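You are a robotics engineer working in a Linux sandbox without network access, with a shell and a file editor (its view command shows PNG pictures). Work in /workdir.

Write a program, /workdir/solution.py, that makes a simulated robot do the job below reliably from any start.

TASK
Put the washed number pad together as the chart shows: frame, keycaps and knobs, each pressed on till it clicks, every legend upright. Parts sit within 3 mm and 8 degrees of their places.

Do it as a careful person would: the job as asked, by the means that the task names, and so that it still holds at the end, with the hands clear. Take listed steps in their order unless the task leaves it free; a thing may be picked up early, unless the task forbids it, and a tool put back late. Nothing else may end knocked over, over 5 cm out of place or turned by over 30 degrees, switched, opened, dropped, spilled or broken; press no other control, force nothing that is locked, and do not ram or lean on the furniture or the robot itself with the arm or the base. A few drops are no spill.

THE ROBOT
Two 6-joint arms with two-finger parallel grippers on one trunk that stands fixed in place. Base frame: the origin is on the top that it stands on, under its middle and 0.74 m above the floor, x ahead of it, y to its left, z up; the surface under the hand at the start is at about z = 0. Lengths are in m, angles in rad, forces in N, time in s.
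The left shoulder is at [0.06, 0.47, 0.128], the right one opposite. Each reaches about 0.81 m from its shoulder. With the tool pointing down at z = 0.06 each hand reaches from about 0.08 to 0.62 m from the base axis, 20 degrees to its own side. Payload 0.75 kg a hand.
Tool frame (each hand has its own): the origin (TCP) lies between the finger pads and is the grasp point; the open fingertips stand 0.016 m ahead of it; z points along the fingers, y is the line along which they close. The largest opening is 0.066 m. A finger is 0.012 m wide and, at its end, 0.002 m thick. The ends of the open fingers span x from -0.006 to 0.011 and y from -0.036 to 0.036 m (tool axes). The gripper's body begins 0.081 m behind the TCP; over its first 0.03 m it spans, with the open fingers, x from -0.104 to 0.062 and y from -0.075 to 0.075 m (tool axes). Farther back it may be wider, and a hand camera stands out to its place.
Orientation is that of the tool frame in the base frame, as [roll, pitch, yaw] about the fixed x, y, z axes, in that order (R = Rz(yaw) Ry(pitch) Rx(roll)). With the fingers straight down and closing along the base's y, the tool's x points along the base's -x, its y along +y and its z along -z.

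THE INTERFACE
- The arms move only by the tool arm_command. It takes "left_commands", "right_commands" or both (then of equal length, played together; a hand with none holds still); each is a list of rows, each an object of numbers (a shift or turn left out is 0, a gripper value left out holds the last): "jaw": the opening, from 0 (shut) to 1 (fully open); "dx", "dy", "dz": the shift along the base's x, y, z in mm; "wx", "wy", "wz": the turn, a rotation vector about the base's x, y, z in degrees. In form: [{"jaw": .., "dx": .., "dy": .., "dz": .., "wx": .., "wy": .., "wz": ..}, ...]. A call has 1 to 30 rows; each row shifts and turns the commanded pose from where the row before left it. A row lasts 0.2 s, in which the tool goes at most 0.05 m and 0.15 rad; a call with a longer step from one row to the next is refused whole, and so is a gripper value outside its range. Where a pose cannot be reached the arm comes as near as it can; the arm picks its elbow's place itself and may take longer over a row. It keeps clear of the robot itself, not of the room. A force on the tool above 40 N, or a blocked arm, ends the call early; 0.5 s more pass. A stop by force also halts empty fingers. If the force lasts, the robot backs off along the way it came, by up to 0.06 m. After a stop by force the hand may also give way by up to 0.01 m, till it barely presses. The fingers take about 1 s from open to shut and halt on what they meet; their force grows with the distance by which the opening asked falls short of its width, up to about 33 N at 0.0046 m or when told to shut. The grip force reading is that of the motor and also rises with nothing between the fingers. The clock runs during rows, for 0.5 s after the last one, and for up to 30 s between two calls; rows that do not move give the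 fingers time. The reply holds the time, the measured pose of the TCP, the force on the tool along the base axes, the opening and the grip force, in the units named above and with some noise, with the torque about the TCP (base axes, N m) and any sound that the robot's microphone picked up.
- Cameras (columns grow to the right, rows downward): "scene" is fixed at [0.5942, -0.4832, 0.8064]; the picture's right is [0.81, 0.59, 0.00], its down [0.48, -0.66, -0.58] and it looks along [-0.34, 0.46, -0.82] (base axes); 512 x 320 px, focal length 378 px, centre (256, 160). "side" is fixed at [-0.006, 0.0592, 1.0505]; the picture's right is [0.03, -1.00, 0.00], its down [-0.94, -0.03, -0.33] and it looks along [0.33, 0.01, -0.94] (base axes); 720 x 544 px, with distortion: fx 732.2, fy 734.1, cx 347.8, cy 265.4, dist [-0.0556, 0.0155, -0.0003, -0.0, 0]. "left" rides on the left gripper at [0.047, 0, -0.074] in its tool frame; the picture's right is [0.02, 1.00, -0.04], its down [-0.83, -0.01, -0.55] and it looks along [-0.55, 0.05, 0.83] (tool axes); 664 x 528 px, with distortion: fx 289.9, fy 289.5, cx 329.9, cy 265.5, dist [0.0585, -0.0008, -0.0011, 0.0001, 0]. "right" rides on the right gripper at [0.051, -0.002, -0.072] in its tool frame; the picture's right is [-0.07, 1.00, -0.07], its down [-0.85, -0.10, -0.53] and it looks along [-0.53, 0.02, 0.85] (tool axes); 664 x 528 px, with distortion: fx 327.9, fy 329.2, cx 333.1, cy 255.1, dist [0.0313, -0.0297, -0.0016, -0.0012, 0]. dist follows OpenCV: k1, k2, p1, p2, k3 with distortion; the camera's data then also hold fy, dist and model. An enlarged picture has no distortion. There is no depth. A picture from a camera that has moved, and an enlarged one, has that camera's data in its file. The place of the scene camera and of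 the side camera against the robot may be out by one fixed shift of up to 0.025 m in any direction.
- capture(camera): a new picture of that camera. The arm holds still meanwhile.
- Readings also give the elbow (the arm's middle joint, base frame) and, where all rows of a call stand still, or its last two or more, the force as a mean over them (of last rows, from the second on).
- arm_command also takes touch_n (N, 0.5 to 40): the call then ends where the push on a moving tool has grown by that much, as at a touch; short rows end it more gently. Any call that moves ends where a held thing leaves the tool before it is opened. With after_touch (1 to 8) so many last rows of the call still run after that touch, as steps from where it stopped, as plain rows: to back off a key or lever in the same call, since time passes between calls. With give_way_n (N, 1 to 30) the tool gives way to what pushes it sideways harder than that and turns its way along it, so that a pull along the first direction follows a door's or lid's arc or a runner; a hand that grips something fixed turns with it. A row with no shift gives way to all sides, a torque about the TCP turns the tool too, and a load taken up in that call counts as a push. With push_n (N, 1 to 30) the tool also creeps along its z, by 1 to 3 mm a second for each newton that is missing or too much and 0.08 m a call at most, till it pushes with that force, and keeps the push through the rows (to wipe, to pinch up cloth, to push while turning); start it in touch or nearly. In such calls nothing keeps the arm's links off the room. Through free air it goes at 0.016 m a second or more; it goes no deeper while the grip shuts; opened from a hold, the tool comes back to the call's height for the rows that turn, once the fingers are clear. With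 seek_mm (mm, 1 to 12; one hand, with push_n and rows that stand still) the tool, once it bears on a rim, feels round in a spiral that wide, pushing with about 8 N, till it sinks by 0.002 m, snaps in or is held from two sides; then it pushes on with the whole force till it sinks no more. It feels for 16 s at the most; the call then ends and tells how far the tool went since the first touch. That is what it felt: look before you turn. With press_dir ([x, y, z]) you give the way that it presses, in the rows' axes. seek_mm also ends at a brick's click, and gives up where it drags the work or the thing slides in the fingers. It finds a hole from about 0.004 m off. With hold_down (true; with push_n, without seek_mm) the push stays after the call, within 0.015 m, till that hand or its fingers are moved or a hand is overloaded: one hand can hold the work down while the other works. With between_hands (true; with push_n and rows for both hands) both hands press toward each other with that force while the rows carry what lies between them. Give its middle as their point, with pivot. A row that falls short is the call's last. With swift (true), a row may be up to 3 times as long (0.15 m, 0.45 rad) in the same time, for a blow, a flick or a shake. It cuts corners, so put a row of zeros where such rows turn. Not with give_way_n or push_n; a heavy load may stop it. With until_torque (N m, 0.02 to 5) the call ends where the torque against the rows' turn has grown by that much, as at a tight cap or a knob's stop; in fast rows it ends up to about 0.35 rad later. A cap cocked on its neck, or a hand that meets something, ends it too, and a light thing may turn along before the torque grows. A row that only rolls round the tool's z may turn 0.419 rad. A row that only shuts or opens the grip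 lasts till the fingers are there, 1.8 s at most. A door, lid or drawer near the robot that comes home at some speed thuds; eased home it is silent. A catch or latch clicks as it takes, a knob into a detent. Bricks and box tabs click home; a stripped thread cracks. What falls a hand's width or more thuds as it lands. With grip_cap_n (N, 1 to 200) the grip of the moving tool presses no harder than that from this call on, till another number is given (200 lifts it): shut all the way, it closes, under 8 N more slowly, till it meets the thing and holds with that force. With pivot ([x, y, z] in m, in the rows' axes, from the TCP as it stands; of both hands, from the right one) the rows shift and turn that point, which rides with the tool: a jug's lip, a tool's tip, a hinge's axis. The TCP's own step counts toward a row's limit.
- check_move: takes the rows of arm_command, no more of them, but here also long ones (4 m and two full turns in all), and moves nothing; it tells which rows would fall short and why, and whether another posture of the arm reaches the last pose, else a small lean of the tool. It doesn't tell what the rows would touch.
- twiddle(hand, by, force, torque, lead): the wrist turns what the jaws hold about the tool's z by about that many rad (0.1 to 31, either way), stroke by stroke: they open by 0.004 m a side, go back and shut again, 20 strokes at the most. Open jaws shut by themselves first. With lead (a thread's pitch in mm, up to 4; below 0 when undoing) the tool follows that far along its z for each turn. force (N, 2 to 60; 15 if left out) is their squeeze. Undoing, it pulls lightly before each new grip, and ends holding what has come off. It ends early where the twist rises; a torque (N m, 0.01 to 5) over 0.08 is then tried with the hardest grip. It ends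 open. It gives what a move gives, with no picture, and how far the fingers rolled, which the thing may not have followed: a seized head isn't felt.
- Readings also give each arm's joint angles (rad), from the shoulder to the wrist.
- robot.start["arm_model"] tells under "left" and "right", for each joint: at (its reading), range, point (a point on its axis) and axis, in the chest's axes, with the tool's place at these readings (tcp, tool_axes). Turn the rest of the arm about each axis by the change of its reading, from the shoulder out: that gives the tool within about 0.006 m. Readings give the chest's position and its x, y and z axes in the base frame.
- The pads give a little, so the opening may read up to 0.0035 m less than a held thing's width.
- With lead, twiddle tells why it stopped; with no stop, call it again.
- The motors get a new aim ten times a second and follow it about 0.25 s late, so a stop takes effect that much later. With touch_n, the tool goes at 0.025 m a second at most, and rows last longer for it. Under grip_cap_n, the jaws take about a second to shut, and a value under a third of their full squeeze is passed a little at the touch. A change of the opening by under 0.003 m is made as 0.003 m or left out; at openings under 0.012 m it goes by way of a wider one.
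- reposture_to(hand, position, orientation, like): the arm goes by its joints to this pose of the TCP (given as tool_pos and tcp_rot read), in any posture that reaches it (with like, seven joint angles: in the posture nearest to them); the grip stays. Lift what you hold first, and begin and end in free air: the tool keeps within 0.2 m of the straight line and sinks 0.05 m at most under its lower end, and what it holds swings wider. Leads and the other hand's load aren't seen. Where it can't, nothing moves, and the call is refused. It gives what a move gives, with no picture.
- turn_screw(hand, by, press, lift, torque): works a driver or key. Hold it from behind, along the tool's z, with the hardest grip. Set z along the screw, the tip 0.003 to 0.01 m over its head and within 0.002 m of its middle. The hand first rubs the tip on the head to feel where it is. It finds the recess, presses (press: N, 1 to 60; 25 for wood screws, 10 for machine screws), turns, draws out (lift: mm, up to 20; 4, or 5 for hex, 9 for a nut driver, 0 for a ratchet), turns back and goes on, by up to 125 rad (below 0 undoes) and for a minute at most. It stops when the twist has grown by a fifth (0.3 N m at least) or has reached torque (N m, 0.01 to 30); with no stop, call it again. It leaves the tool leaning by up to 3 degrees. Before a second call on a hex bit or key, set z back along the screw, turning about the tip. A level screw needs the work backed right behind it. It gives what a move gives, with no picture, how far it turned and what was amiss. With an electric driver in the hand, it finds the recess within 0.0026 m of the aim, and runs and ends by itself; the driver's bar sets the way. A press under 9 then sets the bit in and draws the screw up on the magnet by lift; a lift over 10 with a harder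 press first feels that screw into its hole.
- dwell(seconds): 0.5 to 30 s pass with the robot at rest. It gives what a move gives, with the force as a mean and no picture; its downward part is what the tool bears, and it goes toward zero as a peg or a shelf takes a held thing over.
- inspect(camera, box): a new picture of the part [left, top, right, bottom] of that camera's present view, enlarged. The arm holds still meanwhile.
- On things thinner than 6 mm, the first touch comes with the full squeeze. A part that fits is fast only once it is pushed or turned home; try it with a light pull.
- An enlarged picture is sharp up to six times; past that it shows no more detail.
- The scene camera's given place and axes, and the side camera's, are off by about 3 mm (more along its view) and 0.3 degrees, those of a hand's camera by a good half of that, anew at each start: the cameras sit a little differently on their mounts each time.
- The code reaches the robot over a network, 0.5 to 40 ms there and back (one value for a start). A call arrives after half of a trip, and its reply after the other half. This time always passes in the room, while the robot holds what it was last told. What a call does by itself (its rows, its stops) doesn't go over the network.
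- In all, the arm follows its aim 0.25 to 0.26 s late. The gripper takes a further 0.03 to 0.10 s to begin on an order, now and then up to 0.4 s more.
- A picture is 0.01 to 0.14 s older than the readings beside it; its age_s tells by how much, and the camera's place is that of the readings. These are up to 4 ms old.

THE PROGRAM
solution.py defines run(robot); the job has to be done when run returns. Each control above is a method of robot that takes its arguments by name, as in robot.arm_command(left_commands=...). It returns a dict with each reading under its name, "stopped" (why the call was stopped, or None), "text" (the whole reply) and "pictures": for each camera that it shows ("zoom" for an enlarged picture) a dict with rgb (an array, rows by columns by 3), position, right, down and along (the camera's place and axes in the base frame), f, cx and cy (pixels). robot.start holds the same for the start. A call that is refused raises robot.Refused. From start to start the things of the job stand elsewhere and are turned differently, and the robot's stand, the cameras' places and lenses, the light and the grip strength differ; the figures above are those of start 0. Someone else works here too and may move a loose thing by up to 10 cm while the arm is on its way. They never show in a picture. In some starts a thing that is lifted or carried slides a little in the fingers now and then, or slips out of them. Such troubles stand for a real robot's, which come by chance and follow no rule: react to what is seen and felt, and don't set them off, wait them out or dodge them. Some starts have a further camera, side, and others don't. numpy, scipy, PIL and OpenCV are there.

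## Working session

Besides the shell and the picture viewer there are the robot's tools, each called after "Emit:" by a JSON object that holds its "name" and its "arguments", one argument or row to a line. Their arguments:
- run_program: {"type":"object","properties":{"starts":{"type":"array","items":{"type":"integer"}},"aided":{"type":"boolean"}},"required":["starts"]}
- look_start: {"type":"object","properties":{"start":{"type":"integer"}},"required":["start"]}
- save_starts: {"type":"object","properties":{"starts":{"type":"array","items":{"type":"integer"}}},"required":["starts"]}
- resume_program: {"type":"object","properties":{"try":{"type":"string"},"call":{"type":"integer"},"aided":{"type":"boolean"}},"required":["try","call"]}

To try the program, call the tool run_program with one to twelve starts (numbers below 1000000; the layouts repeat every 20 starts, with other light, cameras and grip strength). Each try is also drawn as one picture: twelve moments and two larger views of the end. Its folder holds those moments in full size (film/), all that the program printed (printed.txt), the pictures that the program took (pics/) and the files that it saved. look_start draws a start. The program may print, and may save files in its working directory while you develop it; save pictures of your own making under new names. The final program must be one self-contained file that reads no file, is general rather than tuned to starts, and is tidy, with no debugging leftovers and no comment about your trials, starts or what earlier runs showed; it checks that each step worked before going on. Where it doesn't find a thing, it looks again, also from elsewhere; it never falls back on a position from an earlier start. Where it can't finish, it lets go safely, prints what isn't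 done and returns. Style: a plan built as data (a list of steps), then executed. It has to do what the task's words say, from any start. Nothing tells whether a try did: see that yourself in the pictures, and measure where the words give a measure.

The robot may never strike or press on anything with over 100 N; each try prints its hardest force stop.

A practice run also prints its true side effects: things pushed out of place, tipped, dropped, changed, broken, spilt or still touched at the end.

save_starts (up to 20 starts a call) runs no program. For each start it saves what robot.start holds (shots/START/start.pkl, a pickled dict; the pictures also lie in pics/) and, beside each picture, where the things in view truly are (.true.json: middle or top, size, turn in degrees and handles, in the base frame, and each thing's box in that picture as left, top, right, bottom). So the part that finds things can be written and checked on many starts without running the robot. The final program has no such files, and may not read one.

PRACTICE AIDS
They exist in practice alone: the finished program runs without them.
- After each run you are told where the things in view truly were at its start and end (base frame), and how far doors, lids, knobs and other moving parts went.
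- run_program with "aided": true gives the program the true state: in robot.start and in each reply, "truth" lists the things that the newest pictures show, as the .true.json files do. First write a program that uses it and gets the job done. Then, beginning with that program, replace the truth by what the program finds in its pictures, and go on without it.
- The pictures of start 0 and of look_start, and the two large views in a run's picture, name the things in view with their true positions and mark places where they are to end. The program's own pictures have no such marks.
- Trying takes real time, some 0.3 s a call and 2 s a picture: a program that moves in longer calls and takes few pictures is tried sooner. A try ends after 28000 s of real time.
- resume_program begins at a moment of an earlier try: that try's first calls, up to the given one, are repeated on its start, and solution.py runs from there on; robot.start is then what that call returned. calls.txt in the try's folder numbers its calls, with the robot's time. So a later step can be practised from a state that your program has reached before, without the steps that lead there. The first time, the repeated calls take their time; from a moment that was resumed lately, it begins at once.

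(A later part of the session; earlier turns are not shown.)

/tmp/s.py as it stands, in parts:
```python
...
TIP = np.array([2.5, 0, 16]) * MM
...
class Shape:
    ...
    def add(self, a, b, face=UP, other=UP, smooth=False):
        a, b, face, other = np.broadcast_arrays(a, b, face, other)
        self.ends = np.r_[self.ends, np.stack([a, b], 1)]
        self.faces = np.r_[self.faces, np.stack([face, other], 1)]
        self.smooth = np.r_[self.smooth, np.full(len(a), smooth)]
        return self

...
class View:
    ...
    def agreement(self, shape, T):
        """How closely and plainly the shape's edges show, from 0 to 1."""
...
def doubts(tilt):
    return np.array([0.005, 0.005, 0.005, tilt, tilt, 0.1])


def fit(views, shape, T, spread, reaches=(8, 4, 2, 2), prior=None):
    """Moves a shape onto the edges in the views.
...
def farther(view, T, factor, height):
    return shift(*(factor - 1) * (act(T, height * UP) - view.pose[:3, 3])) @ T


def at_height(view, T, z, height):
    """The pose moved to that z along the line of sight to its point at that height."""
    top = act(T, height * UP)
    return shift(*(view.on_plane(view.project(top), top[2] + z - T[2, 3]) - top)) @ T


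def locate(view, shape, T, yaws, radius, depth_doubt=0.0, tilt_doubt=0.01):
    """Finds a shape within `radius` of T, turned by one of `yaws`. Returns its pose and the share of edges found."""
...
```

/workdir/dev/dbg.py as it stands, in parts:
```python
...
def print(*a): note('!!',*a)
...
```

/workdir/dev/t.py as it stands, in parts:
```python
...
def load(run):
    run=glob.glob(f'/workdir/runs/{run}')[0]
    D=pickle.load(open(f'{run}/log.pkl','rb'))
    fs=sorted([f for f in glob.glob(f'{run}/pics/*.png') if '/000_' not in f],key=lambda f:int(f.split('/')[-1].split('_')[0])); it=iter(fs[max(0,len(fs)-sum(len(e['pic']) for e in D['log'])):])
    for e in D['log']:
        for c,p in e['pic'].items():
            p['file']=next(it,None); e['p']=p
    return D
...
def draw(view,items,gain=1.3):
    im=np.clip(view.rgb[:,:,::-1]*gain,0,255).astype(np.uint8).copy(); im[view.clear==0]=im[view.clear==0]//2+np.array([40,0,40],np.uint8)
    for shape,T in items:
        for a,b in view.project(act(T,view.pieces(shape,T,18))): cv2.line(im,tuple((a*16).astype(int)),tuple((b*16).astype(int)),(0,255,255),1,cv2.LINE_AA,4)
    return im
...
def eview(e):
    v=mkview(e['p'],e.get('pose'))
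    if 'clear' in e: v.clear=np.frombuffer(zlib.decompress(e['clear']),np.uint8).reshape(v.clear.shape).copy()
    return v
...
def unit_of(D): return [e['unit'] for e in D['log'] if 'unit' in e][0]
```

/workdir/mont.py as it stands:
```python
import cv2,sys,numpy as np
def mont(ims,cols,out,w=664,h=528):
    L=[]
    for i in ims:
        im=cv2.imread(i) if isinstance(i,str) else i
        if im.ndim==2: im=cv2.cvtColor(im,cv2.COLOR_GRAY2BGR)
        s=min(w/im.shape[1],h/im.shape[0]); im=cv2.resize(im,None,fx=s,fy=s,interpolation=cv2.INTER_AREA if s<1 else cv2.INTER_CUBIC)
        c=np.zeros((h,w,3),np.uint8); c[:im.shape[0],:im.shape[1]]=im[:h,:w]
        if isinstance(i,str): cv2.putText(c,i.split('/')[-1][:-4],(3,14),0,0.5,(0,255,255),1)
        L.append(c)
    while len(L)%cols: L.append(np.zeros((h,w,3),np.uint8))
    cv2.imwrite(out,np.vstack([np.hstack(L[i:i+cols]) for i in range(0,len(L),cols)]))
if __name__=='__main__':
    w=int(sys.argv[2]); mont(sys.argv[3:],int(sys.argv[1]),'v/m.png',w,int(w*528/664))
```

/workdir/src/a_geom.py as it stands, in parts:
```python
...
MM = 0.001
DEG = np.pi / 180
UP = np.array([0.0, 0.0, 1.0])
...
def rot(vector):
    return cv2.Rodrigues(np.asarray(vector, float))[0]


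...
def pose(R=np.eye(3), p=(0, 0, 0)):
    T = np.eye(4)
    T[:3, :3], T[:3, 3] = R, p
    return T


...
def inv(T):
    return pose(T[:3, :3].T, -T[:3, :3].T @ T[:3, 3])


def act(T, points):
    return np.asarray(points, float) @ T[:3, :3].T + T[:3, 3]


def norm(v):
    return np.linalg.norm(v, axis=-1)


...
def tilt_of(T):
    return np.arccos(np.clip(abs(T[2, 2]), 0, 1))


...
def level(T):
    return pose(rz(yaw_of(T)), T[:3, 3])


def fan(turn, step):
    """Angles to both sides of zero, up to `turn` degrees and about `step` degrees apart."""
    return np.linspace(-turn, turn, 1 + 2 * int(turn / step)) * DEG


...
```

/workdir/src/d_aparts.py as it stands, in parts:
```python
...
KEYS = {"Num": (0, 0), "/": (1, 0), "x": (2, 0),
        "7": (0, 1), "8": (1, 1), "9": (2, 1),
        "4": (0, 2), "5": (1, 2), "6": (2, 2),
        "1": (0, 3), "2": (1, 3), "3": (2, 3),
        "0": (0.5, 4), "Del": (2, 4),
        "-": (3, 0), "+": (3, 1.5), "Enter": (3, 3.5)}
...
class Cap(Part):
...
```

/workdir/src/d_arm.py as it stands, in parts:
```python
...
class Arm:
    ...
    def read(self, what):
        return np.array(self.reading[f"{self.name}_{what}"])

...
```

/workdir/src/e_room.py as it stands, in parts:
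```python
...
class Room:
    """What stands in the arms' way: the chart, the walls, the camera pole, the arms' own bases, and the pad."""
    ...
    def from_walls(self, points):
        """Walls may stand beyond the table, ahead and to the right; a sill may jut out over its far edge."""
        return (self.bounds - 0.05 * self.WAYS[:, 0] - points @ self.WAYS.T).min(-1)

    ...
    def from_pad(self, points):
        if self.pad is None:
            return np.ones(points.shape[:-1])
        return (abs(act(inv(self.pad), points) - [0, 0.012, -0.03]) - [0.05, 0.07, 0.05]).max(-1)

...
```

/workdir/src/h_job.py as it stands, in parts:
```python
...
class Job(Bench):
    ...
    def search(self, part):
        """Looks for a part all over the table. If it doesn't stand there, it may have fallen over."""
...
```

View /workdir/v/m.png

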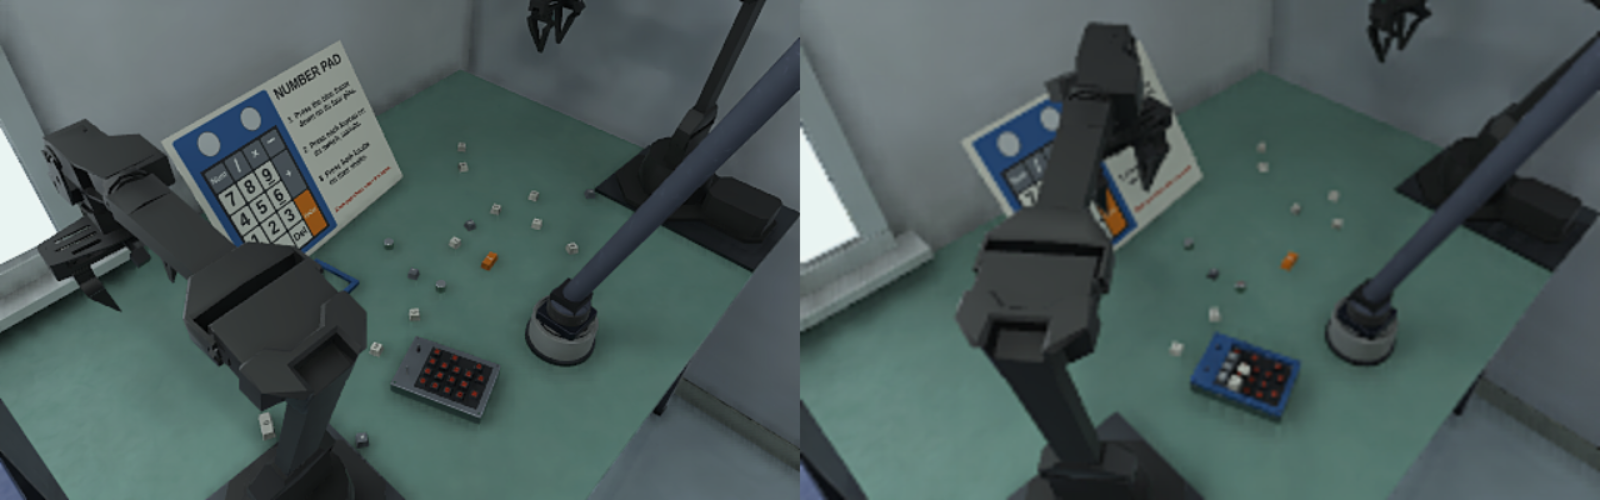

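```bash
cd /workdir; awk '/===== -/,/===== \+/' runs/032_start65/notes.txt | cut -c1-150 | head -60; awk '/===== -/,/===== \+/' runs/032_start63/notes.txt | cut -c1-150 | head -50; cd dev; python3 - <<'E'
from t import *
D=load('032_start54')
for e in D['log']:
    if 'room' in e and e['n']>800:
        R=Room(); R.__dict__.update(e['room']); break
print(R.bounds, R.table)
for p in [[613,344],[552,416],[580,430],[106,607],[212,-564],[114,-573],[55,371],[110,368],[0,375],[19,559],[48,243]]:
    P=np.r_[p,0]*MM
    print(p,R.from_walls(P),R.from_pad(P))
E
```

```text
[937] ===== - t 113.63
[937] choose right at [266.8 -65.3 -6.5] pt [0.0 0.0 4.1] lean 0 cost 0.00 0.41 None
[940]    see True [4.0 0.5 2.0 -0.2 0.1 -0.3] share 1.00
[942]     settle [0.7 0.2 -0.5] -> [0.7 0.2 -0.5] [-0.1 0.1 0.3] 0
[943]     gap 0.00 14.60
[944]    see True [1.9 0.4 -1.9 0.1 0.2 -1.4] share 1.00
[944]    held [-1.8 0.2 6.4] roll -0.07
[945]     gap 20.72 20.70
[947]     settle [-1.2 1.7 -2.2] -> [-0.0 -0.0 0.2] [0.7 -0.2 -1.1] 2
[948]     gap 0.00 15.30
[949]    see True [-0.1 0.4 0.1 0.2 0.4 0.9] share 1.00
[949]    held [0.1 0.1 3.8] roll 0.66
[954]    see True [-1.7 0.0 2.6 -0.2 -0.1 0.2] share 1.00
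[954]    held [1.8 0.1 1.1] roll 0.88
[955]    pad True [-0.9 -0.9 0.2 0.0 -0.4 0.1] share 0.79
[958]     settle [1.9 1.4 0.7] -> [-0.3 0.6 1.0] [0.8 -0.2 -0.0] 2
[959]    see True [-0.0 0.0 0.1 -0.1 -0.2 0.0] share 1.00
[959]    held [1.9 0.1 1.0] roll 0.98
[960]    pad True [0.0 0.3 0.4 0.5 0.0 0.1] share 0.84
[962]     settle [-0.5 0.6 -4.4] -> [0.0 -0.2 -0.2] [0.7 0.3 0.2] 2
[964]     bear 4 [-0.2 0.2 0.0] F [1.6 1.1 21.6]
[965]     bear 9 [-0.2 0.2 0.0] F [3.7 0.4 19.4]
[966]     bear 14 [-0.1 0.2 -0.1] F [6.8 2.1 26.5]
[967]     bear 19 [-0.1 0.2 -0.1] F [6.6 0.0 30.5]
[968]    arm_command stopped in row 4 (right hand): the force on the tool passed its limit at 42 N (the readings are from after the stop); the command
[968]     pressed [-0.1 0.1 -0.1] F [0.2 1.5 6.1] drift [0.2 -0.3 0.3 -0.3 -0.4 0.5]
[975]    see True [0.1 -0.0 -0.2 -0.1 0.0 -0.1] share 1.00
[975]    held [1.8 0.1 1.2] roll 1.03
[976]    pad True [0.3 0.0 -0.1 -0.3 -0.3 -0.5] share 0.80
[977]     settle [-1.0 0.7 -0.4] -> [-1.0 0.7 -0.4] [-0.1 0.0 0.1] 0
[978]    see True [-0.0 0.0 0.1 -0.0 0.1 -0.0] share 1.00
[978]    held [1.8 0.1 1.1] roll 1.04
[979]    pad True [0.2 -0.1 0.3 -0.1 -0.1 0.0] share 0.83
[981]     settle [-1.0 0.8 -6.2] -> [-0.4 0.1 -0.5] [1.0 -0.3 0.2] 2
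[983]     bear 4 [-0.1 -0.0 -0.4] F [6.9 0.7 17.2]
[984]     bear 9 [-0.1 -0.0 -0.5] F [7.1 1.6 20.7]
[985]     bear 14 [-0.1 -0.0 -0.5] F [7.3 1.2 24.9]
[986]     bear 19 [-0.1 0.1 -0.6] F [3.6 -1.6 30.3]
[987]     bear 24 [-0.1 0.1 -0.6] F [3.8 0.4 33.7]
[988]    arm_command stopped in row 3 (right hand): the force on the tool passed its limit at 42 N (the readings are from after the stop); the command
[988]     pressed [-0.0 -0.1 -0.6] F [0.3 1.1 6.7] drift [0.1 0.2 0.0 -0.2 0.4 0.1]
[995]    see True [0.0 -0.0 -0.0 -0.0 -0.0 -0.0] share 1.00
[995]    held [1.8 0.1 1.2] roll 1.09
[996]    pad True [-0.3 0.2 0.2 0.2 0.1 -0.0] share 0.85
[997]     settle [-0.4 0.0 1.1] -> [-0.4 0.0 1.1] [0.3 0.1 -0.3] 0
[998]    see True [-0.0 0.0 0.1 0.1 0.0 0.0] share 1.00
[998]    held [1.8 0.1 1.1] roll 1.02
[999]    pad True [0.1 -0.4 -0.3 -0.1 0.1 0.0] share 0.81
[1003]     settle [0.2 -0.2 -5.6] -> [0.1 -0.0 0.9] [0.6 -0.4 -0.3] 4
[1005]     bear 4 [-0.3 0.0 0.9] F [4.8 1.8 20.9]
[1006]     bear 9 [-0.3 0.1 0.8] F [7.0 1.8 27.5]
[1007]     bear 14 [-0.4 0.3 -0.4] F [6.9 1.4 23.0]
[1008]     bear 19 [-0.4 0.3 -0.5] F [8.0 0.5 25.4]
[1009]     bear 24 [-0.5 0.3 -0.6] F [9.0 1.5 35.0]
[1010]    arm_command stopped in row 3 (right hand): the force on the tool passed its limit at 40 N (the readings are from after the stop); the comman
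[1010]     pressed [-0.4 0.1 -0.5] F [0.2 0.6 6.5] drift [-0.2 -0.3 0.5 0.0 0.2 -0.2]
[1011]     settle [0.0 0.0 2.0] -> [-0.1 0.2 -0.3] [0.4 -0.4 0.3] 1
[1012]    see True [0.3 -0.1 -0.3 -0.3 -0.7 -0.0] share 1.00
[1012]    held [1.5 0.2 1.4] roll 1.30
[1013]    pad True [-0.4 0.2 -0.2 0.2 -0.1 0.3] share 0.83
[1040] ===== - t 128.18
[1040] choose left at [285.7 189.9 -3.9] pt [0.0 0.0 4.2] lean 0 cost 0.00 inf [220.0 0.0]
[1046]    see True [-1.9 2.6 -0.7 -0.2 0.1 -0.1] share 0.91
[1050]     settle [-0.2 -0.9 -2.2] -> [-0.0 -0.9 0.3] [-0.3 -0.7 0.0] 2
[1051]     gap 0.00 14.80
[1052]    see True [-0.5 0.5 1.5 0.0 0.1 0.2] share 1.00
[1052]    held [-0.3 -0.1 2.6] roll -0.49
[1053]     gap 20.82 20.80
[1057]     settle [0.2 -0.3 1.6] -> [-0.1 -0.6 0.4] [-0.6 -0.9 0.3] 4
[1058]     gap 0.00 14.40
[1059]    see True [0.2 0.7 0.6 0.0 0.1 -0.3] share 1.00
[1059]    held [-0.1 -0.1 4.1] roll -0.55
[1066]     bear 2 [1.8 -0.3 -0.9] F [6.0 0.5 11.0]
[1067]     pressed [2.3 -0.2 -0.6] F [-11.5 0.0 -2.9] drift [-0.1 0.2 -0.3 0.2 -0.1 -0.3]
[1068]     gap 17.90 18.40
[1072]    see True [0.8 -3.0 -2.4 0.2 0.2 0.4] share 1.00
[1072] choose right at [220.8 -3.0 -6.3] pt [0.0 0.0 4.2] lean 0 cost 0.00 0.41 None
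[1077]    see True [2.3 -0.8 -0.4 -0.3 -0.0 -0.3] share 1.00
[1082]     settle [1.5 -0.6 -1.0] -> [-0.3 -0.5 -0.8] [0.4 -0.4 -0.1] 3
[1083]     gap 0.00 15.20
[1084]    see True [0.3 0.3 1.2 -1.0 -0.5 0.4] share 1.00
[1084]    held [0.3 -0.0 2.5] roll 0.81
[1085]     gap 20.82 21.20
[1086]     settle [-0.2 0.1 1.7] -> [-0.4 -0.5 0.5] [0.6 -0.4 0.3] 1
[1087]     gap 0.00 14.60
[1088]    see True [1.2 0.6 -2.9 0.1 -0.0 -0.2] share 1.00
[1088]    held [-1.5 0.1 6.8] roll -0.64
[1089]     gap 20.82 20.60
[1090]     settle [1.4 -0.0 -2.6] -> [0.6 -0.0 -0.4] [0.2 -0.5 0.3] 1
[1091]     gap 0.00 15.40
[1092]    see True [-0.0 -1.1 0.5 0.2 0.0 -0.4] share 1.00
[1092]    held [-0.0 0.2 4.1] roll -0.63
[1097]    see True [-1.7 0.0 2.1 0.3 2.7 0.0] share 1.00
[1097]    held [1.5 0.2 2.1] roll -0.94
[1098]    pad True [0.7 -1.5 0.2 0.3 -0.1 -0.0] share 0.90
[1100]     settle [-3.7 2.1 -0.9] -> [-0.2 1.5 1.4] [0.3 -0.2 0.5] 1
[1101]    see True [-0.1 -0.0 0.1 -0.0 -0.0 0.1] share 1.00
[1101]    held [1.6 0.2 2.0] roll -0.92
[1102]    pad True [0.0 -0.0 -0.6 0.0 -0.1 -0.0] share 0.82
[1105]     settle [-0.1 1.5 -5.4] -> [-0.3 0.4 -0.3] [0.0 0.3 0.4] 3
[1107]     bear 4 [0.0 -0.8 0.2] F [12.4 -0.7 15.4]
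[1108]     bear 9 [-0.1 -0.9 0.2] F [6.6 -0.9 15.4]
[1109]     bear 14 [0.0 -1.0 0.2] F [5.7 -1.6 20.5]
[1110]     bear 19 [-0.0 -1.0 0.1] F [-1.5 -1.2 21.1]
[1111]     bear 24 [-0.2 -1.1 -0.1] F [19.2 -0.3 32.0]
[1112]     bear 29 [-0.1 -1.2 0.0] F [6.8 -0.6 30.0]
[1113]     pressed [0.1 -0.7 -0.6] F [-4.1 0.0 1.3] drift [-0.0 -0.1 0.3 0.2 -0.3 -0.1]
[1118]    see True [0.1 -0.0 -0.1 0.0 -0.0 -0.1] share 1.00
[1118]    held [1.5 0.2 2.1] roll -0.94
[1119]    pad True [-0.1 -0.1 0.3 -0.1 0.1 0.0] share 0.90
[0.668 0.707 0.753 0.793 0.468 0.497 0.522 0.543 0.56  0.597 0.647 0.692 0.732 0.766 0.794 0.817 0.833 0.843 0.847 0.845 0.836 0.821 0.8   0.772 0.739 0.7  ] -0.00691678717700671
[613, 344] 0.005000000000000671 0.49174807389717207
[552, 416] 0.06600000000000061 0.46137161304890456
[580, 430] 0.0380000000000007 0.49255398211576035
[106, 607] 0.48529228455045775 0.32117533183886104
[212, -564] -0.004000000000000115 0.707206376451361
[114, -573] -0.014268124930171044 0.6796744564410566
[55, 371] 0.5630000000000006 0.1202773036367915
[110, 368] 0.5080000000000007 0.09733472788370305
[0, 375] 0.6180000000000007 0.14415031896305608
[19, 559] 0.5817511456025277 0.3083898570885868
[48, 243] 0.5700000000000006 0.0037457437108894404
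```

```bash
cd /workdir/dev; python3 - <<'E'
import re,glob,collections,numpy as np
S=collections.defaultdict(list); F=collections.defaultdict(list)
for f in sorted(glob.glob('../runs/03[012]*/notes.txt')):
    L=open(f).read().split('\n'); cur=None; last=None; closed=False
    for i,l in enumerate(L):
        m=re.search(r'===== (.*) t ',l)
        if m: cur=m[1]; last=None
        m=re.search(r'held \[(\S+) (\S+) (\S+)\]',l)
        if m:
            v=np.array(list(map(float,m.groups())))
            if 'gap 0.00' in L[i-2]:
                if last is None: F[cur].append(v)
                last=v
            elif last is not None:
                S[cur].append(v-last); last=None
        if 'choose' in l: last=None
for k,v in S.items():
    v=np.array(v); f=np.array(F[k]); print(k,len(v),'dz sd %.2f'%v[:,2].std(),'big',np.round(v[abs(v[:,2])>1][:,[0,2]],1).tolist(),'| first high',np.round(f[f[:,2]>5.6][:,[0,2]],1).tolist() if len(k)<6 and k!='frame' else '')
E
```

```text
frame 24 dz sd 0.27 big [] | first high 
Num 24 dz sd 0.85 big [[0.1, 3.8], [-0.3, -1.2]] | first high []
/ 24 dz sd 0.35 big [[0.5, 1.3]] | first high [[0.2, 7.1], [0.3, 7.2]]
x 24 dz sd 0.91 big [[-0.2, 1.7], [0.3, 1.6], [1.0, 3.8]] | first high []
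7 24 dz sd 0.75 big [[-0.3, 3.7]] | first high []
8 24 dz sd 0.19 big [] | first high [[0.2, 6.6], [0.6, 6.5]]
9 33 dz sd 0.33 big [[-0.8, 1.3], [0.0, 1.1]] | first high []
4 24 dz sd 0.23 big [] | first high []
5 24 dz sd 0.12 big [] | first high [[-1.3, 6.3]]
6 24 dz sd 0.09 big [] | first high []
1 24 dz sd 0.82 big [[-0.3, 3.7], [-0.3, 1.8]] | first high [[0.2, 7.2]]
2 24 dz sd 0.22 big [] | first high []
3 24 dz sd 0.26 big [[-0.3, 1.2]] | first high []
0 24 dz sd 0.50 big [[0.0, 2.1]] | first high [[-3.2, 6.2]]
Del 24 dz sd 0.43 big [[-1.6, 1.1], [-0.6, 1.3], [-0.1, 1.1]] | first high [[-1.0, 6.2]]
- 23 dz sd 1.66 big [[1.0, 5.2], [1.3, 4.9], [-0.8, 1.3], [1.5, -2.0], [1.7, -2.7]] | first high [[-1.8, 6.4]]
+ 23 dz sd 0.70 big [[0.0, 1.4], [0.3, 1.5], [0.4, 1.7], [-0.7, 1.5], [0.6, -1.2]] | first high [[-1.2, 6.1]]
Enter 23 dz sd 0.09 big [] | first high []
left knob 23 dz sd 0.37 big [[-0.4, 1.1]] | first high 
right knob 23 dz sd 0.49 big [[-1.0, 1.5]] | first high 
```

```bash
cd /workdir/dev; cat t.py; cat ../src/c_view.py | sed -n 1,240p
```

```text
import zlib,sys,glob,pickle,time,json,os
sys.path.insert(0,'/workdir')
from mont import mont
for f in sorted(glob.glob('/workdir/src/[a-y]*_*.py')): exec(compile(open(f).read(),f,'exec'))
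np.set_printoptions(precision=3,suppress=True,linewidth=200)
def load(run):
    run=glob.glob(f'/workdir/runs/{run}')[0]
    D=pickle.load(open(f'{run}/log.pkl','rb'))
    fs=sorted([f for f in glob.glob(f'{run}/pics/*.png') if '/000_' not in f],key=lambda f:int(f.split('/')[-1].split('_')[0])); it=iter(fs[max(0,len(fs)-sum(len(e['pic']) for e in D['log'])):])
    for e in D['log']:
        for c,p in e['pic'].items():
            p['file']=next(it,None); e['p']=p
    return D
def campose(p): return pose(Rotation.from_matrix(np.array([p['right'],p['down'],p['along']]).T).as_matrix(),p['position'])
def mkview(p,C=None): return View(dict(p,rgb=cv2.imread(p['file'])[:,:,::-1]),campose(p) if C is None else C)
def draw(view,items,gain=1.3):
    im=np.clip(view.rgb[:,:,::-1]*gain,0,255).astype(np.uint8).copy(); im[view.clear==0]=im[view.clear==0]//2+np.array([40,0,40],np.uint8)
    for shape,T in items:
        for a,b in view.project(act(T,view.pieces(shape,T,18))): cv2.line(im,tuple((a*16).astype(int)),tuple((b*16).astype(int)),(0,255,255),1,cv2.LINE_AA,4)
    return im
def measure(data,fn,p,free,reaches=(5,3,2,2),tilt=0.05):
    """data: list of [views,T]; bundle-adjusts shape parameters (mm)."""
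    p=dict(p)
    for reach in reaches:
        S=fn(**p); dS=[(fn(**dict(p,**{k:p[k]+1e-3})).ends-S.ends)/1e-3 for k in free]; H=np.eye(len(free))*1e-2; g=np.zeros(len(free)); allr=[]
        for d in data:
            d[1],sh=fit(d[0],S,d[1],np.array([.005,.005,.005,tilt,tilt,.1]),(reach,)); T=d[1]; Js=[];rs=[];ws=[]
            for v in d[0]:
                cut=v.pieces(S,T,18)
                if not len(cut): continue
                P=cut.mean(1); A=S.ends[:,0]; Dd=S.ends[:,1]-A
                u=np.clip(((P[:,None]-A)*Dd).sum(2)/(Dd**2).sum(1),0,1); i=norm(A+u[...,None]*Dd-P[:,None]).argmin(1); u=u[np.arange(len(P)),i][:,None]
                at,n,st=v.edges_near(v.project(act(T,cut)),reach); f=lambda T,P:((v.project(act(T,P))-at)*n).sum(1); r=f(T,P)
                Js.append(np.array([(f(nudged(T,e),P)-r)/1e-6 for e in np.eye(6)*1e-6]+[(f(T,P+1e-2*(q[i,0]*(1-u)+q[i,1]*u))-r)/1e-2 for q in dS]).T); rs.append(r); ws.append(np.minimum(st/.4,1)**2/(1+(r/(.4*reach))**2))
            if not Js: continue
            J=np.vstack(Js); r=np.concatenate(rs); w=np.concatenate(ws); A=J.T*w@J; b=J.T*w@r; A[:6,:6]+=np.diag(1/np.array([.05,.05,.05,tilt,tilt,.1])**2)
            X=np.linalg.solve(A[:6,:6],A[:6,6:]); H+=A[6:,6:]-A[6:,:6]@X; g+=b[6:]-X.T@b[:6]; allr.append(r)
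        for k,x in zip(free,-np.linalg.solve(H,g)): p[k]+=x
    print({k:round(float(p[k]),2) for k in free},np.median(abs(np.concatenate(allr))).round(2))
    return p
def eview(e):
    v=mkview(e['p'],e.get('pose'))
    if 'clear' in e: v.clear=np.frombuffer(zlib.decompress(e['clear']),np.uint8).reshape(v.clear.shape).copy()
    return v
def six(T): return np.r_[T[:3,3]/MM,rotvec(T[:3,:3])/DEG]
def unit_of(D): return [e['unit'] for e in D['log'] if 'unit' in e][0]
# ---------------------------------------------------------------- fitting edge models to pictures

class Shape:
    """Edges, each with the normals of the two faces that meet in it, and blocks that may hide them."""

    def __init__(self):
        self.ends, self.faces, self.smooth = np.zeros((0, 2, 3)), np.zeros((0, 2, 3)), np.zeros(0, bool)
        self.blocks = np.zeros((0, 2, 4, 3))

    def add(self, a, b, face=UP, other=UP, smooth=False):
        a, b, face, other = np.broadcast_arrays(a, b, face, other)
        self.ends = np.r_[self.ends, np.stack([a, b], 1)]
        self.faces = np.r_[self.faces, np.stack([face, other], 1)]
        self.smooth = np.r_[self.smooth, np.full(len(a), smooth)]
        return self

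    def loop(self, points):
        return self.add(points, np.roll(points, -1, 0))

    def wall(self, low, high, smooth=False):
        """The wall between two loops: anticlockwise round a solid, clockwise round a hole."""
        out = unit(np.cross(np.roll(low, -1, 0) - low, high - low))
        self.add(high, np.roll(high, -1, 0), out, UP).add(low, np.roll(low, -1, 0), out, -UP)
        return self.add(low, high, out, np.roll(out, 1, 0), smooth)

    def block(self, low, high):
        self.blocks = np.r_[self.blocks, [[low, high]]]
        return self

    def join(self, other, offset):
        self.blocks = np.r_[self.blocks, other.blocks + offset]
        return self.add(*np.swapaxes(other.ends + offset, 0, 1), *np.swapaxes(other.faces, 0, 1), other.smooth)

    def hides(self, points, eye):
        low, high = self.blocks[:, 0], self.blocks[:, 1]
        sides = unit(np.cross(np.roll(low, -1, 1) - low, high - low))
        normals = np.concatenate([sides, np.broadcast_to([-UP, UP], (len(low), 2, 3))], 1)
        levels = (normals * np.concatenate([low, low[:, :1], high[:, :1]], 1)).sum(2) - 0.15 * MM
        rates = normals @ (eye - points).T + 1e-12
        crossings = (levels[..., None] - normals @ points.T) / rates
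        return (np.where(rates < 0, crossings, 0).max(1, initial=0) < np.where(rates > 0, crossings, 1).min(1)).any(0)

    def seen_from(self, eye):
        front = (self.faces * unit(eye - self.ends.mean(1))[:, None]).sum(2) > 0
        return self.ends[np.where(self.smooth, front[:, 0] != front[:, 1], front.any(1))]


class View:
    """An undistorted picture. `pose` is its camera's; `clear` marks the pixels that the hand doesn't hide."""

    def __init__(self, picture, camera):
        self.raw, self.pose = np.asarray(picture["rgb"]), camera
        self.f, self.c = picture["f"], np.array([picture["cx"], picture["cy"]])
        self.clear = np.ones(self.raw.shape[:2], np.uint8)

    @property
    def rgb(self):
        return cv2.GaussianBlur(self.raw.astype(np.float32), (0, 0), 0.7)

    @cached_property
    def tone(self):
        return np.sqrt(self.rgb + 4)

    def project(self, points):
        X = act(inv(self.pose), points)
        return X[..., :2] / np.maximum(X[..., 2:], 1e-3) * self.f + self.c

    def rays(self, pixels):
        xy = (np.asarray(pixels, float) - self.c) / self.f
        return np.concatenate([xy, np.ones_like(xy[..., :1])], -1) @ self.pose[:3, :3].T

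    def on_plane(self, pixels, z):
        rays = self.rays(pixels)
        return self.pose[:3, 3] + rays * (z - self.pose[2, 3]) / np.minimum(rays[..., 2:], -1e-3)

    def hide(self, points):
        hull = cv2.convexHull(np.clip(self.project(points), -2e4, 2e4).astype(np.int32))
        cv2.fillConvexPoly(self.clear, hull, 0)

    def shows(self, points):
        return sample(self.clear, self.project(points).reshape(1, -1, 2), cv2.BORDER_CONSTANT)[0] > 0

    def flat(self, T, half, size):
        """The square of that half width in the xy plane of T, as seen from straight above."""
        u = ((np.arange(size) + 0.5) / size * 2 - 1) * half
        x, y = np.meshgrid(u, -u)
        return sample(self.tone, self.project(act(T, np.dstack([x, y, 0 * x])))) ** 2 - 4

    def pieces(self, shape, T, length):
        """The edges of a shape that show here, cut into pieces about that many pixels long."""
        eye = act(inv(T), self.pose[:3, 3])
        ends = shape.seen_from(eye)
        px = self.project(act(T, ends))
        count = np.clip(np.round(norm(px[:, 1] - px[:, 0]) / length), 1, 80).astype(int)
        edge = np.repeat(np.arange(len(ends)), count)
        index = np.concatenate([np.arange(n) for n in count])
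        u = (index[:, None] + [0.1, 0.9]) / count[edge, None]
        cut = ends[edge, :1] + u[..., None] * (ends[edge, 1:] - ends[edge, :1])
        return cut[self.shows(act(T, cut)).reshape(-1, 2).all(1) & ~shape.hides(cut.mean(1), eye)]

    def edges_near(self, px, reach):
        """Looks across each piece for an edge: its place, its normal and its strength."""
        along = px[:, 1] - px[:, 0]
        normal = unit(along)[:, ::-1] * [1, -1]
        steps = np.arange(-reach - 2, reach + 3)
        across = steps[None, :, None] * normal[:, None]
        profile = np.mean([sample(self.tone, (px[:, 0] + u * along)[:, None] + across)
                           for u in np.linspace(0, 1, 9)], 0)
        slope = norm(profile[:, 2:] - profile[:, :-2])
        left, mid, right = slope[:, :-2], slope[:, 1:-1], slope[:, 2:]
        merit = np.sqrt(mid) * (mid >= left) * (mid >= right) / (1 + (steps[2:-2] / reach) ** 2)
        best = np.arange(len(px)), merit.argmax(1)
        bend = np.minimum(left[best] - 2 * mid[best] + right[best], -1e-6)
        offset = best[1] - reach + np.clip(0.5 * (left[best] - right[best]) / bend, -1, 1)
        return px.mean(1) + offset[:, None] * normal, normal, mid[best] * (merit[best] > 0)

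    def agreement(self, shape, T):
        """How closely and plainly the shape's edges show, from 0 to 1."""
        px = self.project(act(T, self.pieces(shape, T, 18)))
        if not len(px):
            return 0.0
        at, _, strength = self.edges_near(px, 3)
        return np.average(np.exp(-norm(px.mean(1) - at) ** 2 / 2) * strength ** 2 / (strength ** 2 + 0.1),
                          weights=norm(px[:, 1] - px[:, 0]))


def sample(image, pixels, border=cv2.BORDER_REPLICATE):
    pixels = np.clip(pixels, -3e4, 3e4).astype(np.float32)
    return cv2.remap(image, pixels[..., 0], pixels[..., 1], cv2.INTER_LINEAR, borderMode=border)


def nudged(T, x):
    return T @ pose(rot(x[3:]), x[:3])


def doubts(tilt):
    return np.array([0.005, 0.005, 0.005, tilt, tilt, 0.1])


def fit(views, shape, T, spread, reaches=(8, 4, 2, 2), prior=None):
    """Moves a shape onto the edges in the views.

    `spread` says how far the pose may be off `prior` (x, y, z and three turns, in its own axes).
    Returns the pose and the share of the shape's edges that was found.
    """
    prior = T if prior is None else prior
    share = 0.0
    for reach in reaches:
        marks = []
        for view in views:
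            cut = view.pieces(shape, T, 18)
            if len(cut):
                edges = view.edges_near(view.project(act(T, cut)), reach)
                marks.append((view, cut.mean(1), *edges, norm(cut[:, 1] - cut[:, 0])))
        if not marks:
            return T, 0.0
        strength, length = (np.concatenate([mark[k] for mark in marks]) for k in (4, 5))
        pixel = norm(T[:3, 3] - views[0].pose[:3, 3]) / views[0].f
        trust = np.minimum(strength / 0.4, 1) ** 2 * np.minimum(length / (10 * pixel), 1)

        def misses(T):
            off = inv(prior) @ T
            edges = [((view.project(act(T, P)) - at) * normal).sum(1) for view, P, at, normal, *_ in marks]
            return np.concatenate(edges + [np.r_[off[:3, 3], rotvec(off[:3, :3])] / spread])

        for scale in (0.6, 0.35, 0.25, 0.25):
            miss = misses(T)
            J = np.array([misses(nudged(T, d)) - miss for d in np.eye(6) * 1e-6]).T / 1e-6
            weight = np.r_[trust / (1 + (miss[:-6] / (scale * reach)) ** 2), np.ones(6)]
            T = nudged(T, -np.linalg.solve(J.T * weight @ J, J.T * weight @ miss))
        found = (abs(misses(T)[:-6]) < 0.6 * reach) & (strength > 0.12)
        share = length[found].sum() / max(length.sum(), 1.2 * norm(np.ptp(shape.ends, axis=(0, 1))) / 2)
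    return T, share


def hunt(view, shape, poses, radius, grain=0.45 * MM):
    """Slides the outline of each pose over the picture. Returns (score, shift in pixels, pose), best first."""
    depth = act(inv(view.pose), act(poses[0], shape.ends.mean((0, 1))))[2]
    k = min(1.0, depth / view.f / grain)
    small = cv2.GaussianBlur(cv2.resize(view.tone, None, fx=k, fy=k, interpolation=cv2.INTER_AREA), (0, 0), 0.8)
    r = int(radius * view.f * k / depth) + 1
    gx, gy = (np.pad(cv2.Sobel(small, -1, *d, ksize=1), ((r + 2,) * 2, (r + 2,) * 2, (0, 0))) for d in ((1, 0), (0, 1)))
    found = []
    for T in poses:
        px = (view.project(act(T, view.pieces(shape, T, 22 / k))) + 0.5) * k - 0.5
        score, total = np.zeros((2 * r + 1, 2 * r + 1), np.float32), 1e-6
        for a, b in px:
            length = float(norm(b - a))
            spots = np.round(np.linspace(a, b, int(length / 4) + 2)).astype(int) + 2
            sx, sy = (sum(g[y:y + 2 * r + 1, x:x + 2 * r + 1] for x, y in spots) for g in (gx, gy))
            tx, ty = (float(t) / len(spots) for t in unit(b - a))
            power = cv2.transform((sx * ty - sy * tx) ** 2, np.ones((1, 3))) ** 0.5
            score += length * power / (power + 0.35)
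            total += length
        _, best, _, at = cv2.minMaxLoc(score)
        found.append((best / total, (np.array(at) - r) / k, T))
    return sorted(found, key=lambda item: -item[0])


def slid(view, T, pixels, height=0.0):
    """The pose moved level so that its point at that height shifts by so many pixels."""
    point = act(T, [0, 0, height])
    return shift(*(view.on_plane(view.project(point) + pixels, point[2]) - point)) @ T


def farther(view, T, factor, height):
    return shift(*(factor - 1) * (act(T, height * UP) - view.pose[:3, 3])) @ T


def at_height(view, T, z, height):
    """The pose moved to that z along the line of sight to its point at that height."""
    top = act(T, height * UP)
    return shift(*(view.on_plane(view.project(top), top[2] + z - T[2, 3]) - top)) @ T


def locate(view, shape, T, yaws, radius, depth_doubt=0.0, tilt_doubt=0.01):
    """Finds a shape within `radius` of T, turned by one of `yaws`. Returns its pose and the share of edges found."""
    middle, size = shape.ends.mean((0, 1))[2], norm(shape.ends).max()
    depths = 1 + 0.04 * np.arange(-round(depth_doubt / 0.04), round(depth_doubt / 0.04) + 1)
    grain = np.clip(radius / 30, 0.45 * MM, max(size / 70, 0.6 * MM))
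    rough = hunt(view, shape, [farther(view, turned(T, a), d, middle) for a in yaws for d in depths], radius, grain)
    results = []
    for _, pixels, T in rough[:3]:
        T = slid(view, T, pixels, middle)
        near = [farther(view, turned(T, a * DEG), d, middle) for a in (-2, 0, 2) for d in (0.96, 0.98, 1, 1.02, 1.04)]
        _, pixels, T = hunt(view, shape, near, 3 * grain, 0.6 * grain)[0]
        reach = int(np.clip((0.4 * MM + size / 80) * view.f / norm(T[:3, 3] - view.pose[:3, 3]), 2, 9))
        reaches = [max(2, reach // n) for n in (1, 2, 3)]
        results.append(fit([view], shape, slid(view, T, pixels, middle), doubts(tilt_doubt), reaches))
        if results[-1][1] > 0.8:
            break
    return max(results, key=lambda result: result[1])
```

```bash
cd /workdir/dev; cat > w1.py <<'E'
from t import *
import re
def cands(self, view, T, radius, turn):
    yaws, poses = fan(turn, 5), []
    for tilt_doubt in (0.003,):
        for shape in (self.outline, self.shape, self.legend):
            _, rough = self.read(view, locate(view, shape, T, yaws, radius, 0.04, tilt_doubt)[0])
            rough = at_height(view, fit([view], self.legend, rough, doubts(0.001), (6, 3))[0], T[2, 3], self.height)
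            guesses = [farther(view, rough, factor, self.height) for factor in np.linspace(0.94, 1.06, 7)]
            poses += [fit([view], self.shape, guess, doubts(tilt_doubt), (4, 3))[0] for guess in guesses]
    return poses
L=[]
for run,n in (('032_start65',944),('032_start65',949),('032_start63',1088),('032_start63',1092)):
    D=load(run); E={e['n']:e for e in D['log']}; e=E[n]; v=eview(e); c=Cap('-',unit_of(D))
    last=e['fits'][-1][1]; tip=act(e['tool'],TIP); T=level(pose(last[:3,:3],tip-4.2*MM*UP))
    P=cands(c,v,T,6*MM,8); seen=set()
    print(run,n)
    for p in sorted(P,key=lambda p:-v.agreement(c.shape,p)):
        k=tuple(np.round(act(inv(p),tip)/MM*2)/2)
        if k not in seen:
            seen.add(k); print('  ',act(inv(p),tip)/MM,round(v.agreement(c.shape,p),3))
            if len(seen)<3: L.append(draw(v,[(c.shape,p)],2))
mont(L,4,'/workdir/v/m.png',400,318)
E
python3 w1.py
```

```text
032_start65 944
   [-1.773  0.229  6.44 ] 0.643
   [0.494 0.068 2.984] 0.588
   [-0.034  0.177  3.806] 0.579
   [ 0.716 -0.008  2.432] 0.449
   [ 1.382 -0.041  0.726] 0.405
   [ 0.974 -0.039  1.75 ] 0.399
   [ 1.362 -0.032  0.846] 0.382
032_start65 949
   [2.266 0.01  0.531] 0.645
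   [0.121 0.137 3.776] 0.636
   [1.794 0.118 1.165] 0.623
   [1.686 0.137 1.431] 0.583
   [-0.697  0.39   5.445] 0.379
   [-0.761  0.39   5.454] 0.365
   [-0.843  0.369  5.758] 0.338
032_start63 1088
   [-1.541  0.065  6.825] 0.578
   [-1.493  0.079  6.737] 0.569
   [0.391 0.133 3.754] 0.552
   [1.437 0.048 1.592] 0.392
   [2.17  0.103 0.131] 0.261
   [ 2.254  0.11  -0.048] 0.253
032_start63 1092
   [-0.043  0.173  4.134] 0.561
   [1.563 0.237 1.66 ] 0.556
   [1.624 0.261 1.513] 0.549
   [2.157 0.269 0.71 ] 0.541
   [-1.009  0.172  6.149] 0.336
   [-1.795  0.243  7.795] 0.243
   [-1.797  0.25   7.81 ] 0.237
```

View /workdir/v/m.png

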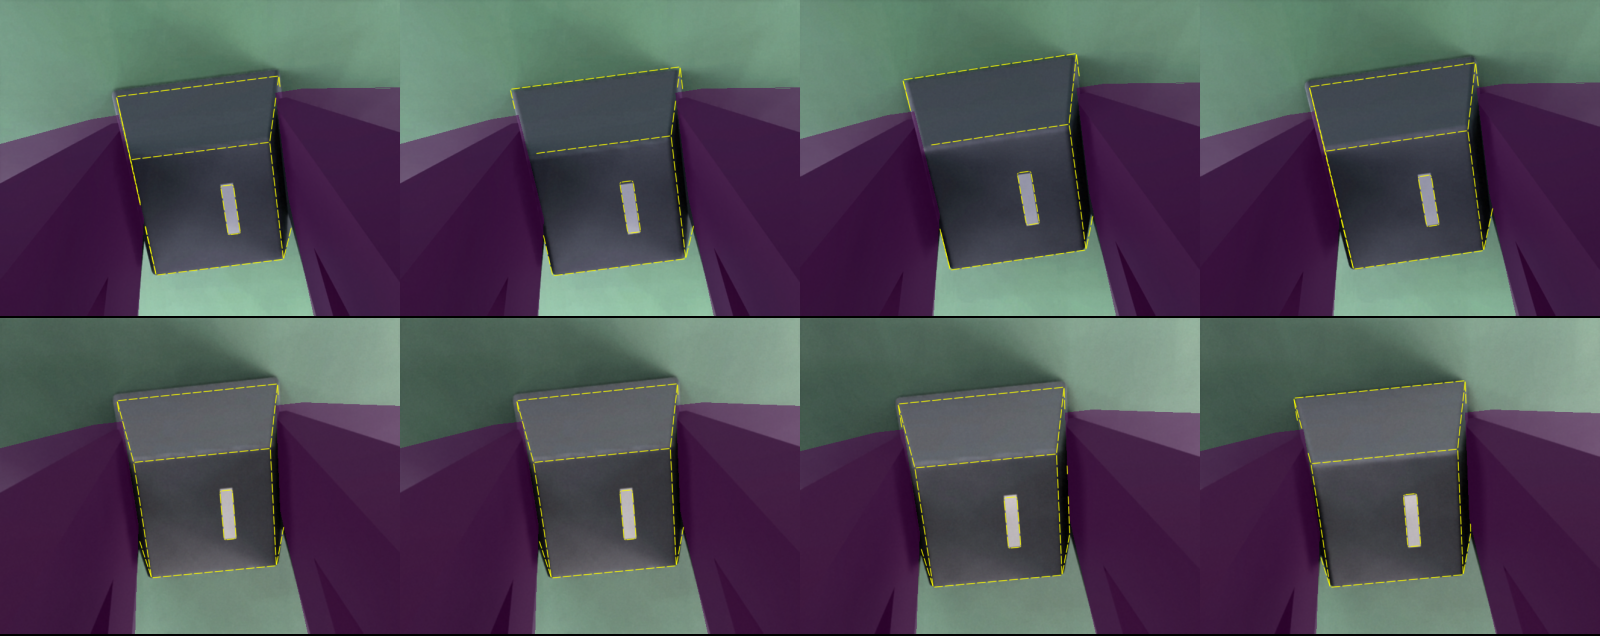

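```bash
cd /workdir/dev; nproc; cat > w2.py <<'E'
from t import *
import re
from multiprocessing import Pool
def one(f):
    run=f.split('/')[-2]; D=load(run); E={e['n']:e for e in D['log']}; u=unit_of(D); out=[]
    L=open(f).read().split('\n'); cur=None
    for i,l in enumerate(L):
        m=re.search(r'===== (.*) t ',l)
        if m: cur=m[1]
        m=re.search(r'^\[(\d+)\] +held \[(\S+) (\S+) (\S+)\]',l)
        if m and cur in KEYS and 'see True' in L[i-1]:
            n=int(m[1]); h=np.array(list(map(float,m.groups()[1:]))); s=np.array(list(map(float,re.search(r'True \[(.*?)\]',L[i-1])[1].split())))
            e=E[n]; c=Cap(cur,u); v=eview(e); tip=act(e['tool'],TIP)
            P=[T for d,T,sh in e['fits'] if len(d['ends'])==len(c.shape.ends)]
            if not P: continue
            ch=min(P,key=lambda p:norm(act(inv(p),tip)/MM-h)); was=ch@inv(pose(rot(s[3:]*DEG),s[:3]*MM))
            Q={tuple(np.round(act(inv(p),tip)/MM*4)):p for p in P}.values()
            A=[(v.agreement(c.shape,p)-1.5*tilt_of(inv(was)@p),norm((p-was)[:2,3]),p) for p in Q]
            a,b=(max(A,key=lambda x:x[0]-x[1]/w) for w in (.03,.015))
            if norm((a[2]-b[2])[:3,3])>.8*MM:
                nxt=[x for x in L[i+1:i+14] if 'held' in x or 'gap 0.00' in x][:3]
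                out.append(f"{run} {n} {cur} {'closed' if 'gap 0.00' in L[i-2] else 'air'} was {np.round(act(inv(was),tip)/MM,1)} old {np.round(act(inv(a[2]),tip)/MM,1)} {a[0]:.2f} new {np.round(act(inv(b[2]),tip)/MM,1)} {b[0]:.2f}")
    return out
if __name__=='__main__':
    cv2.setNumThreads(1)
    with Pool(4) as p:
        for o in p.imap(one,sorted(glob.glob('../runs/03[12]*/notes.txt'))):
            for l in o: print(l,flush=True)
E
OMP_NUM_THREADS=1 timeout 560 python3 w2.py
```

```text
2
031_start46 542 4 air was [-0.1 -0.6  4.5] old [-0.1 -0.2  5. ] 0.64 new [-0.1 -0.7  4.3] 0.62
031_start48 541 6 air was [0.2 0.5 4.1] old [ 0.3 -0.2  3.3] 0.60 new [0.3 0.4 4. ] 0.58
031_start49 646 1 air was [0.2 0.8 3.6] old [ 0.2 -0.1  2.6] 0.59 new [0.2 0.7 3.7] 0.54
031_start50 195 Num air was [ 0.6 -1.   3.3] old [ 0.3 -1.5  2.1] 0.57 new [ 0.6 -1.   3.4] 0.54
031_start50 1237 - closed was [-0.4  0.2  3.8] old [-0.9  0.1  2.4] 0.63 new [-0.4 -0.   1.6] 0.62
031_start51 711 3 air was [0.5 0.5 4.7] old [ 0.4 -0.1  4.1] 0.56 new [0.5 0.4 4.8] 0.54
032_start53 263 / air was [-0.3  0.1  4.1] old [-0.8  0.3  5. ] 0.58 new [-0.1  0.2  4.1] 0.55
032_start53 283 x closed was [0.6 0.7 6.4] old [ 0.9 -0.   4.5] 0.68 new [ 0.5 -0.   5.2] 0.68
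032_start54 2638 - closed was [-0.4  0.1  4.4] old [ 0.7 -0.1  2.7] 0.65 new [ 0.2 -0.2  3.6] 0.63
032_start54 2662 - air was [-0.2 -0.2  5.1] old [-2.4 -0.4  8.6] 0.63 new [-0.  -0.1  4.6] 0.55
032_start54 2700 + air was [ 0.3 -0.2  5.1] old [0.7 0.9 6.9] 0.67 new [-0.7  0.   7. ] 0.64
032_start56 446 / closed was [ 0.3 -0.2  3.5] old [0.9 0.1 2.5] 0.56 new [ 0.3 -0.   1.7] 0.53
032_start56 1108 0 closed was [-0.9  1.1  5.5] old [-0.1  0.1  4.2] 0.76 new [-0.1  0.8  5.3] 0.73
032_start63 294 Num closed was [-0.4  0.3  3.7] old [ 0.  -0.2  3.5] 0.60 new [-0.5 -0.2  2.7] 0.59
032_start63 1092 - closed was [-0.  -0.9  4.6] old [1.4 0.2 2.3] 0.57 new [0.2 0.2 3.8] 0.54
032_start63 1097 - air was [-0.1  0.2  4.1] old [1.5 0.2 2.1] 0.58 new [-0.   0.2  4.1] 0.49
032_start65 347 x closed was [ 0.3 -0.2  4.5] old [0.9 0.1 2.8] 0.60 new [ 0.1 -0.   4. ] 0.58
032_start65 611 9 air was [ 0.6 -0.1  4.1] old [ 1.1 -0.1  3.5] 0.61 new [ 0.7 -0.1  4.3] 0.59
032_start65 944 - closed was [0.2 0.7 4.5] old [-1.8  0.2  6.5] 0.63 new [0.1 0.1 3.6] 0.56
032_start65 954 - air was [0.1 0.1 3.7] old [1.8 0.1 1.2] 0.59 new [0.2 0.2 3.7] 0.54
```

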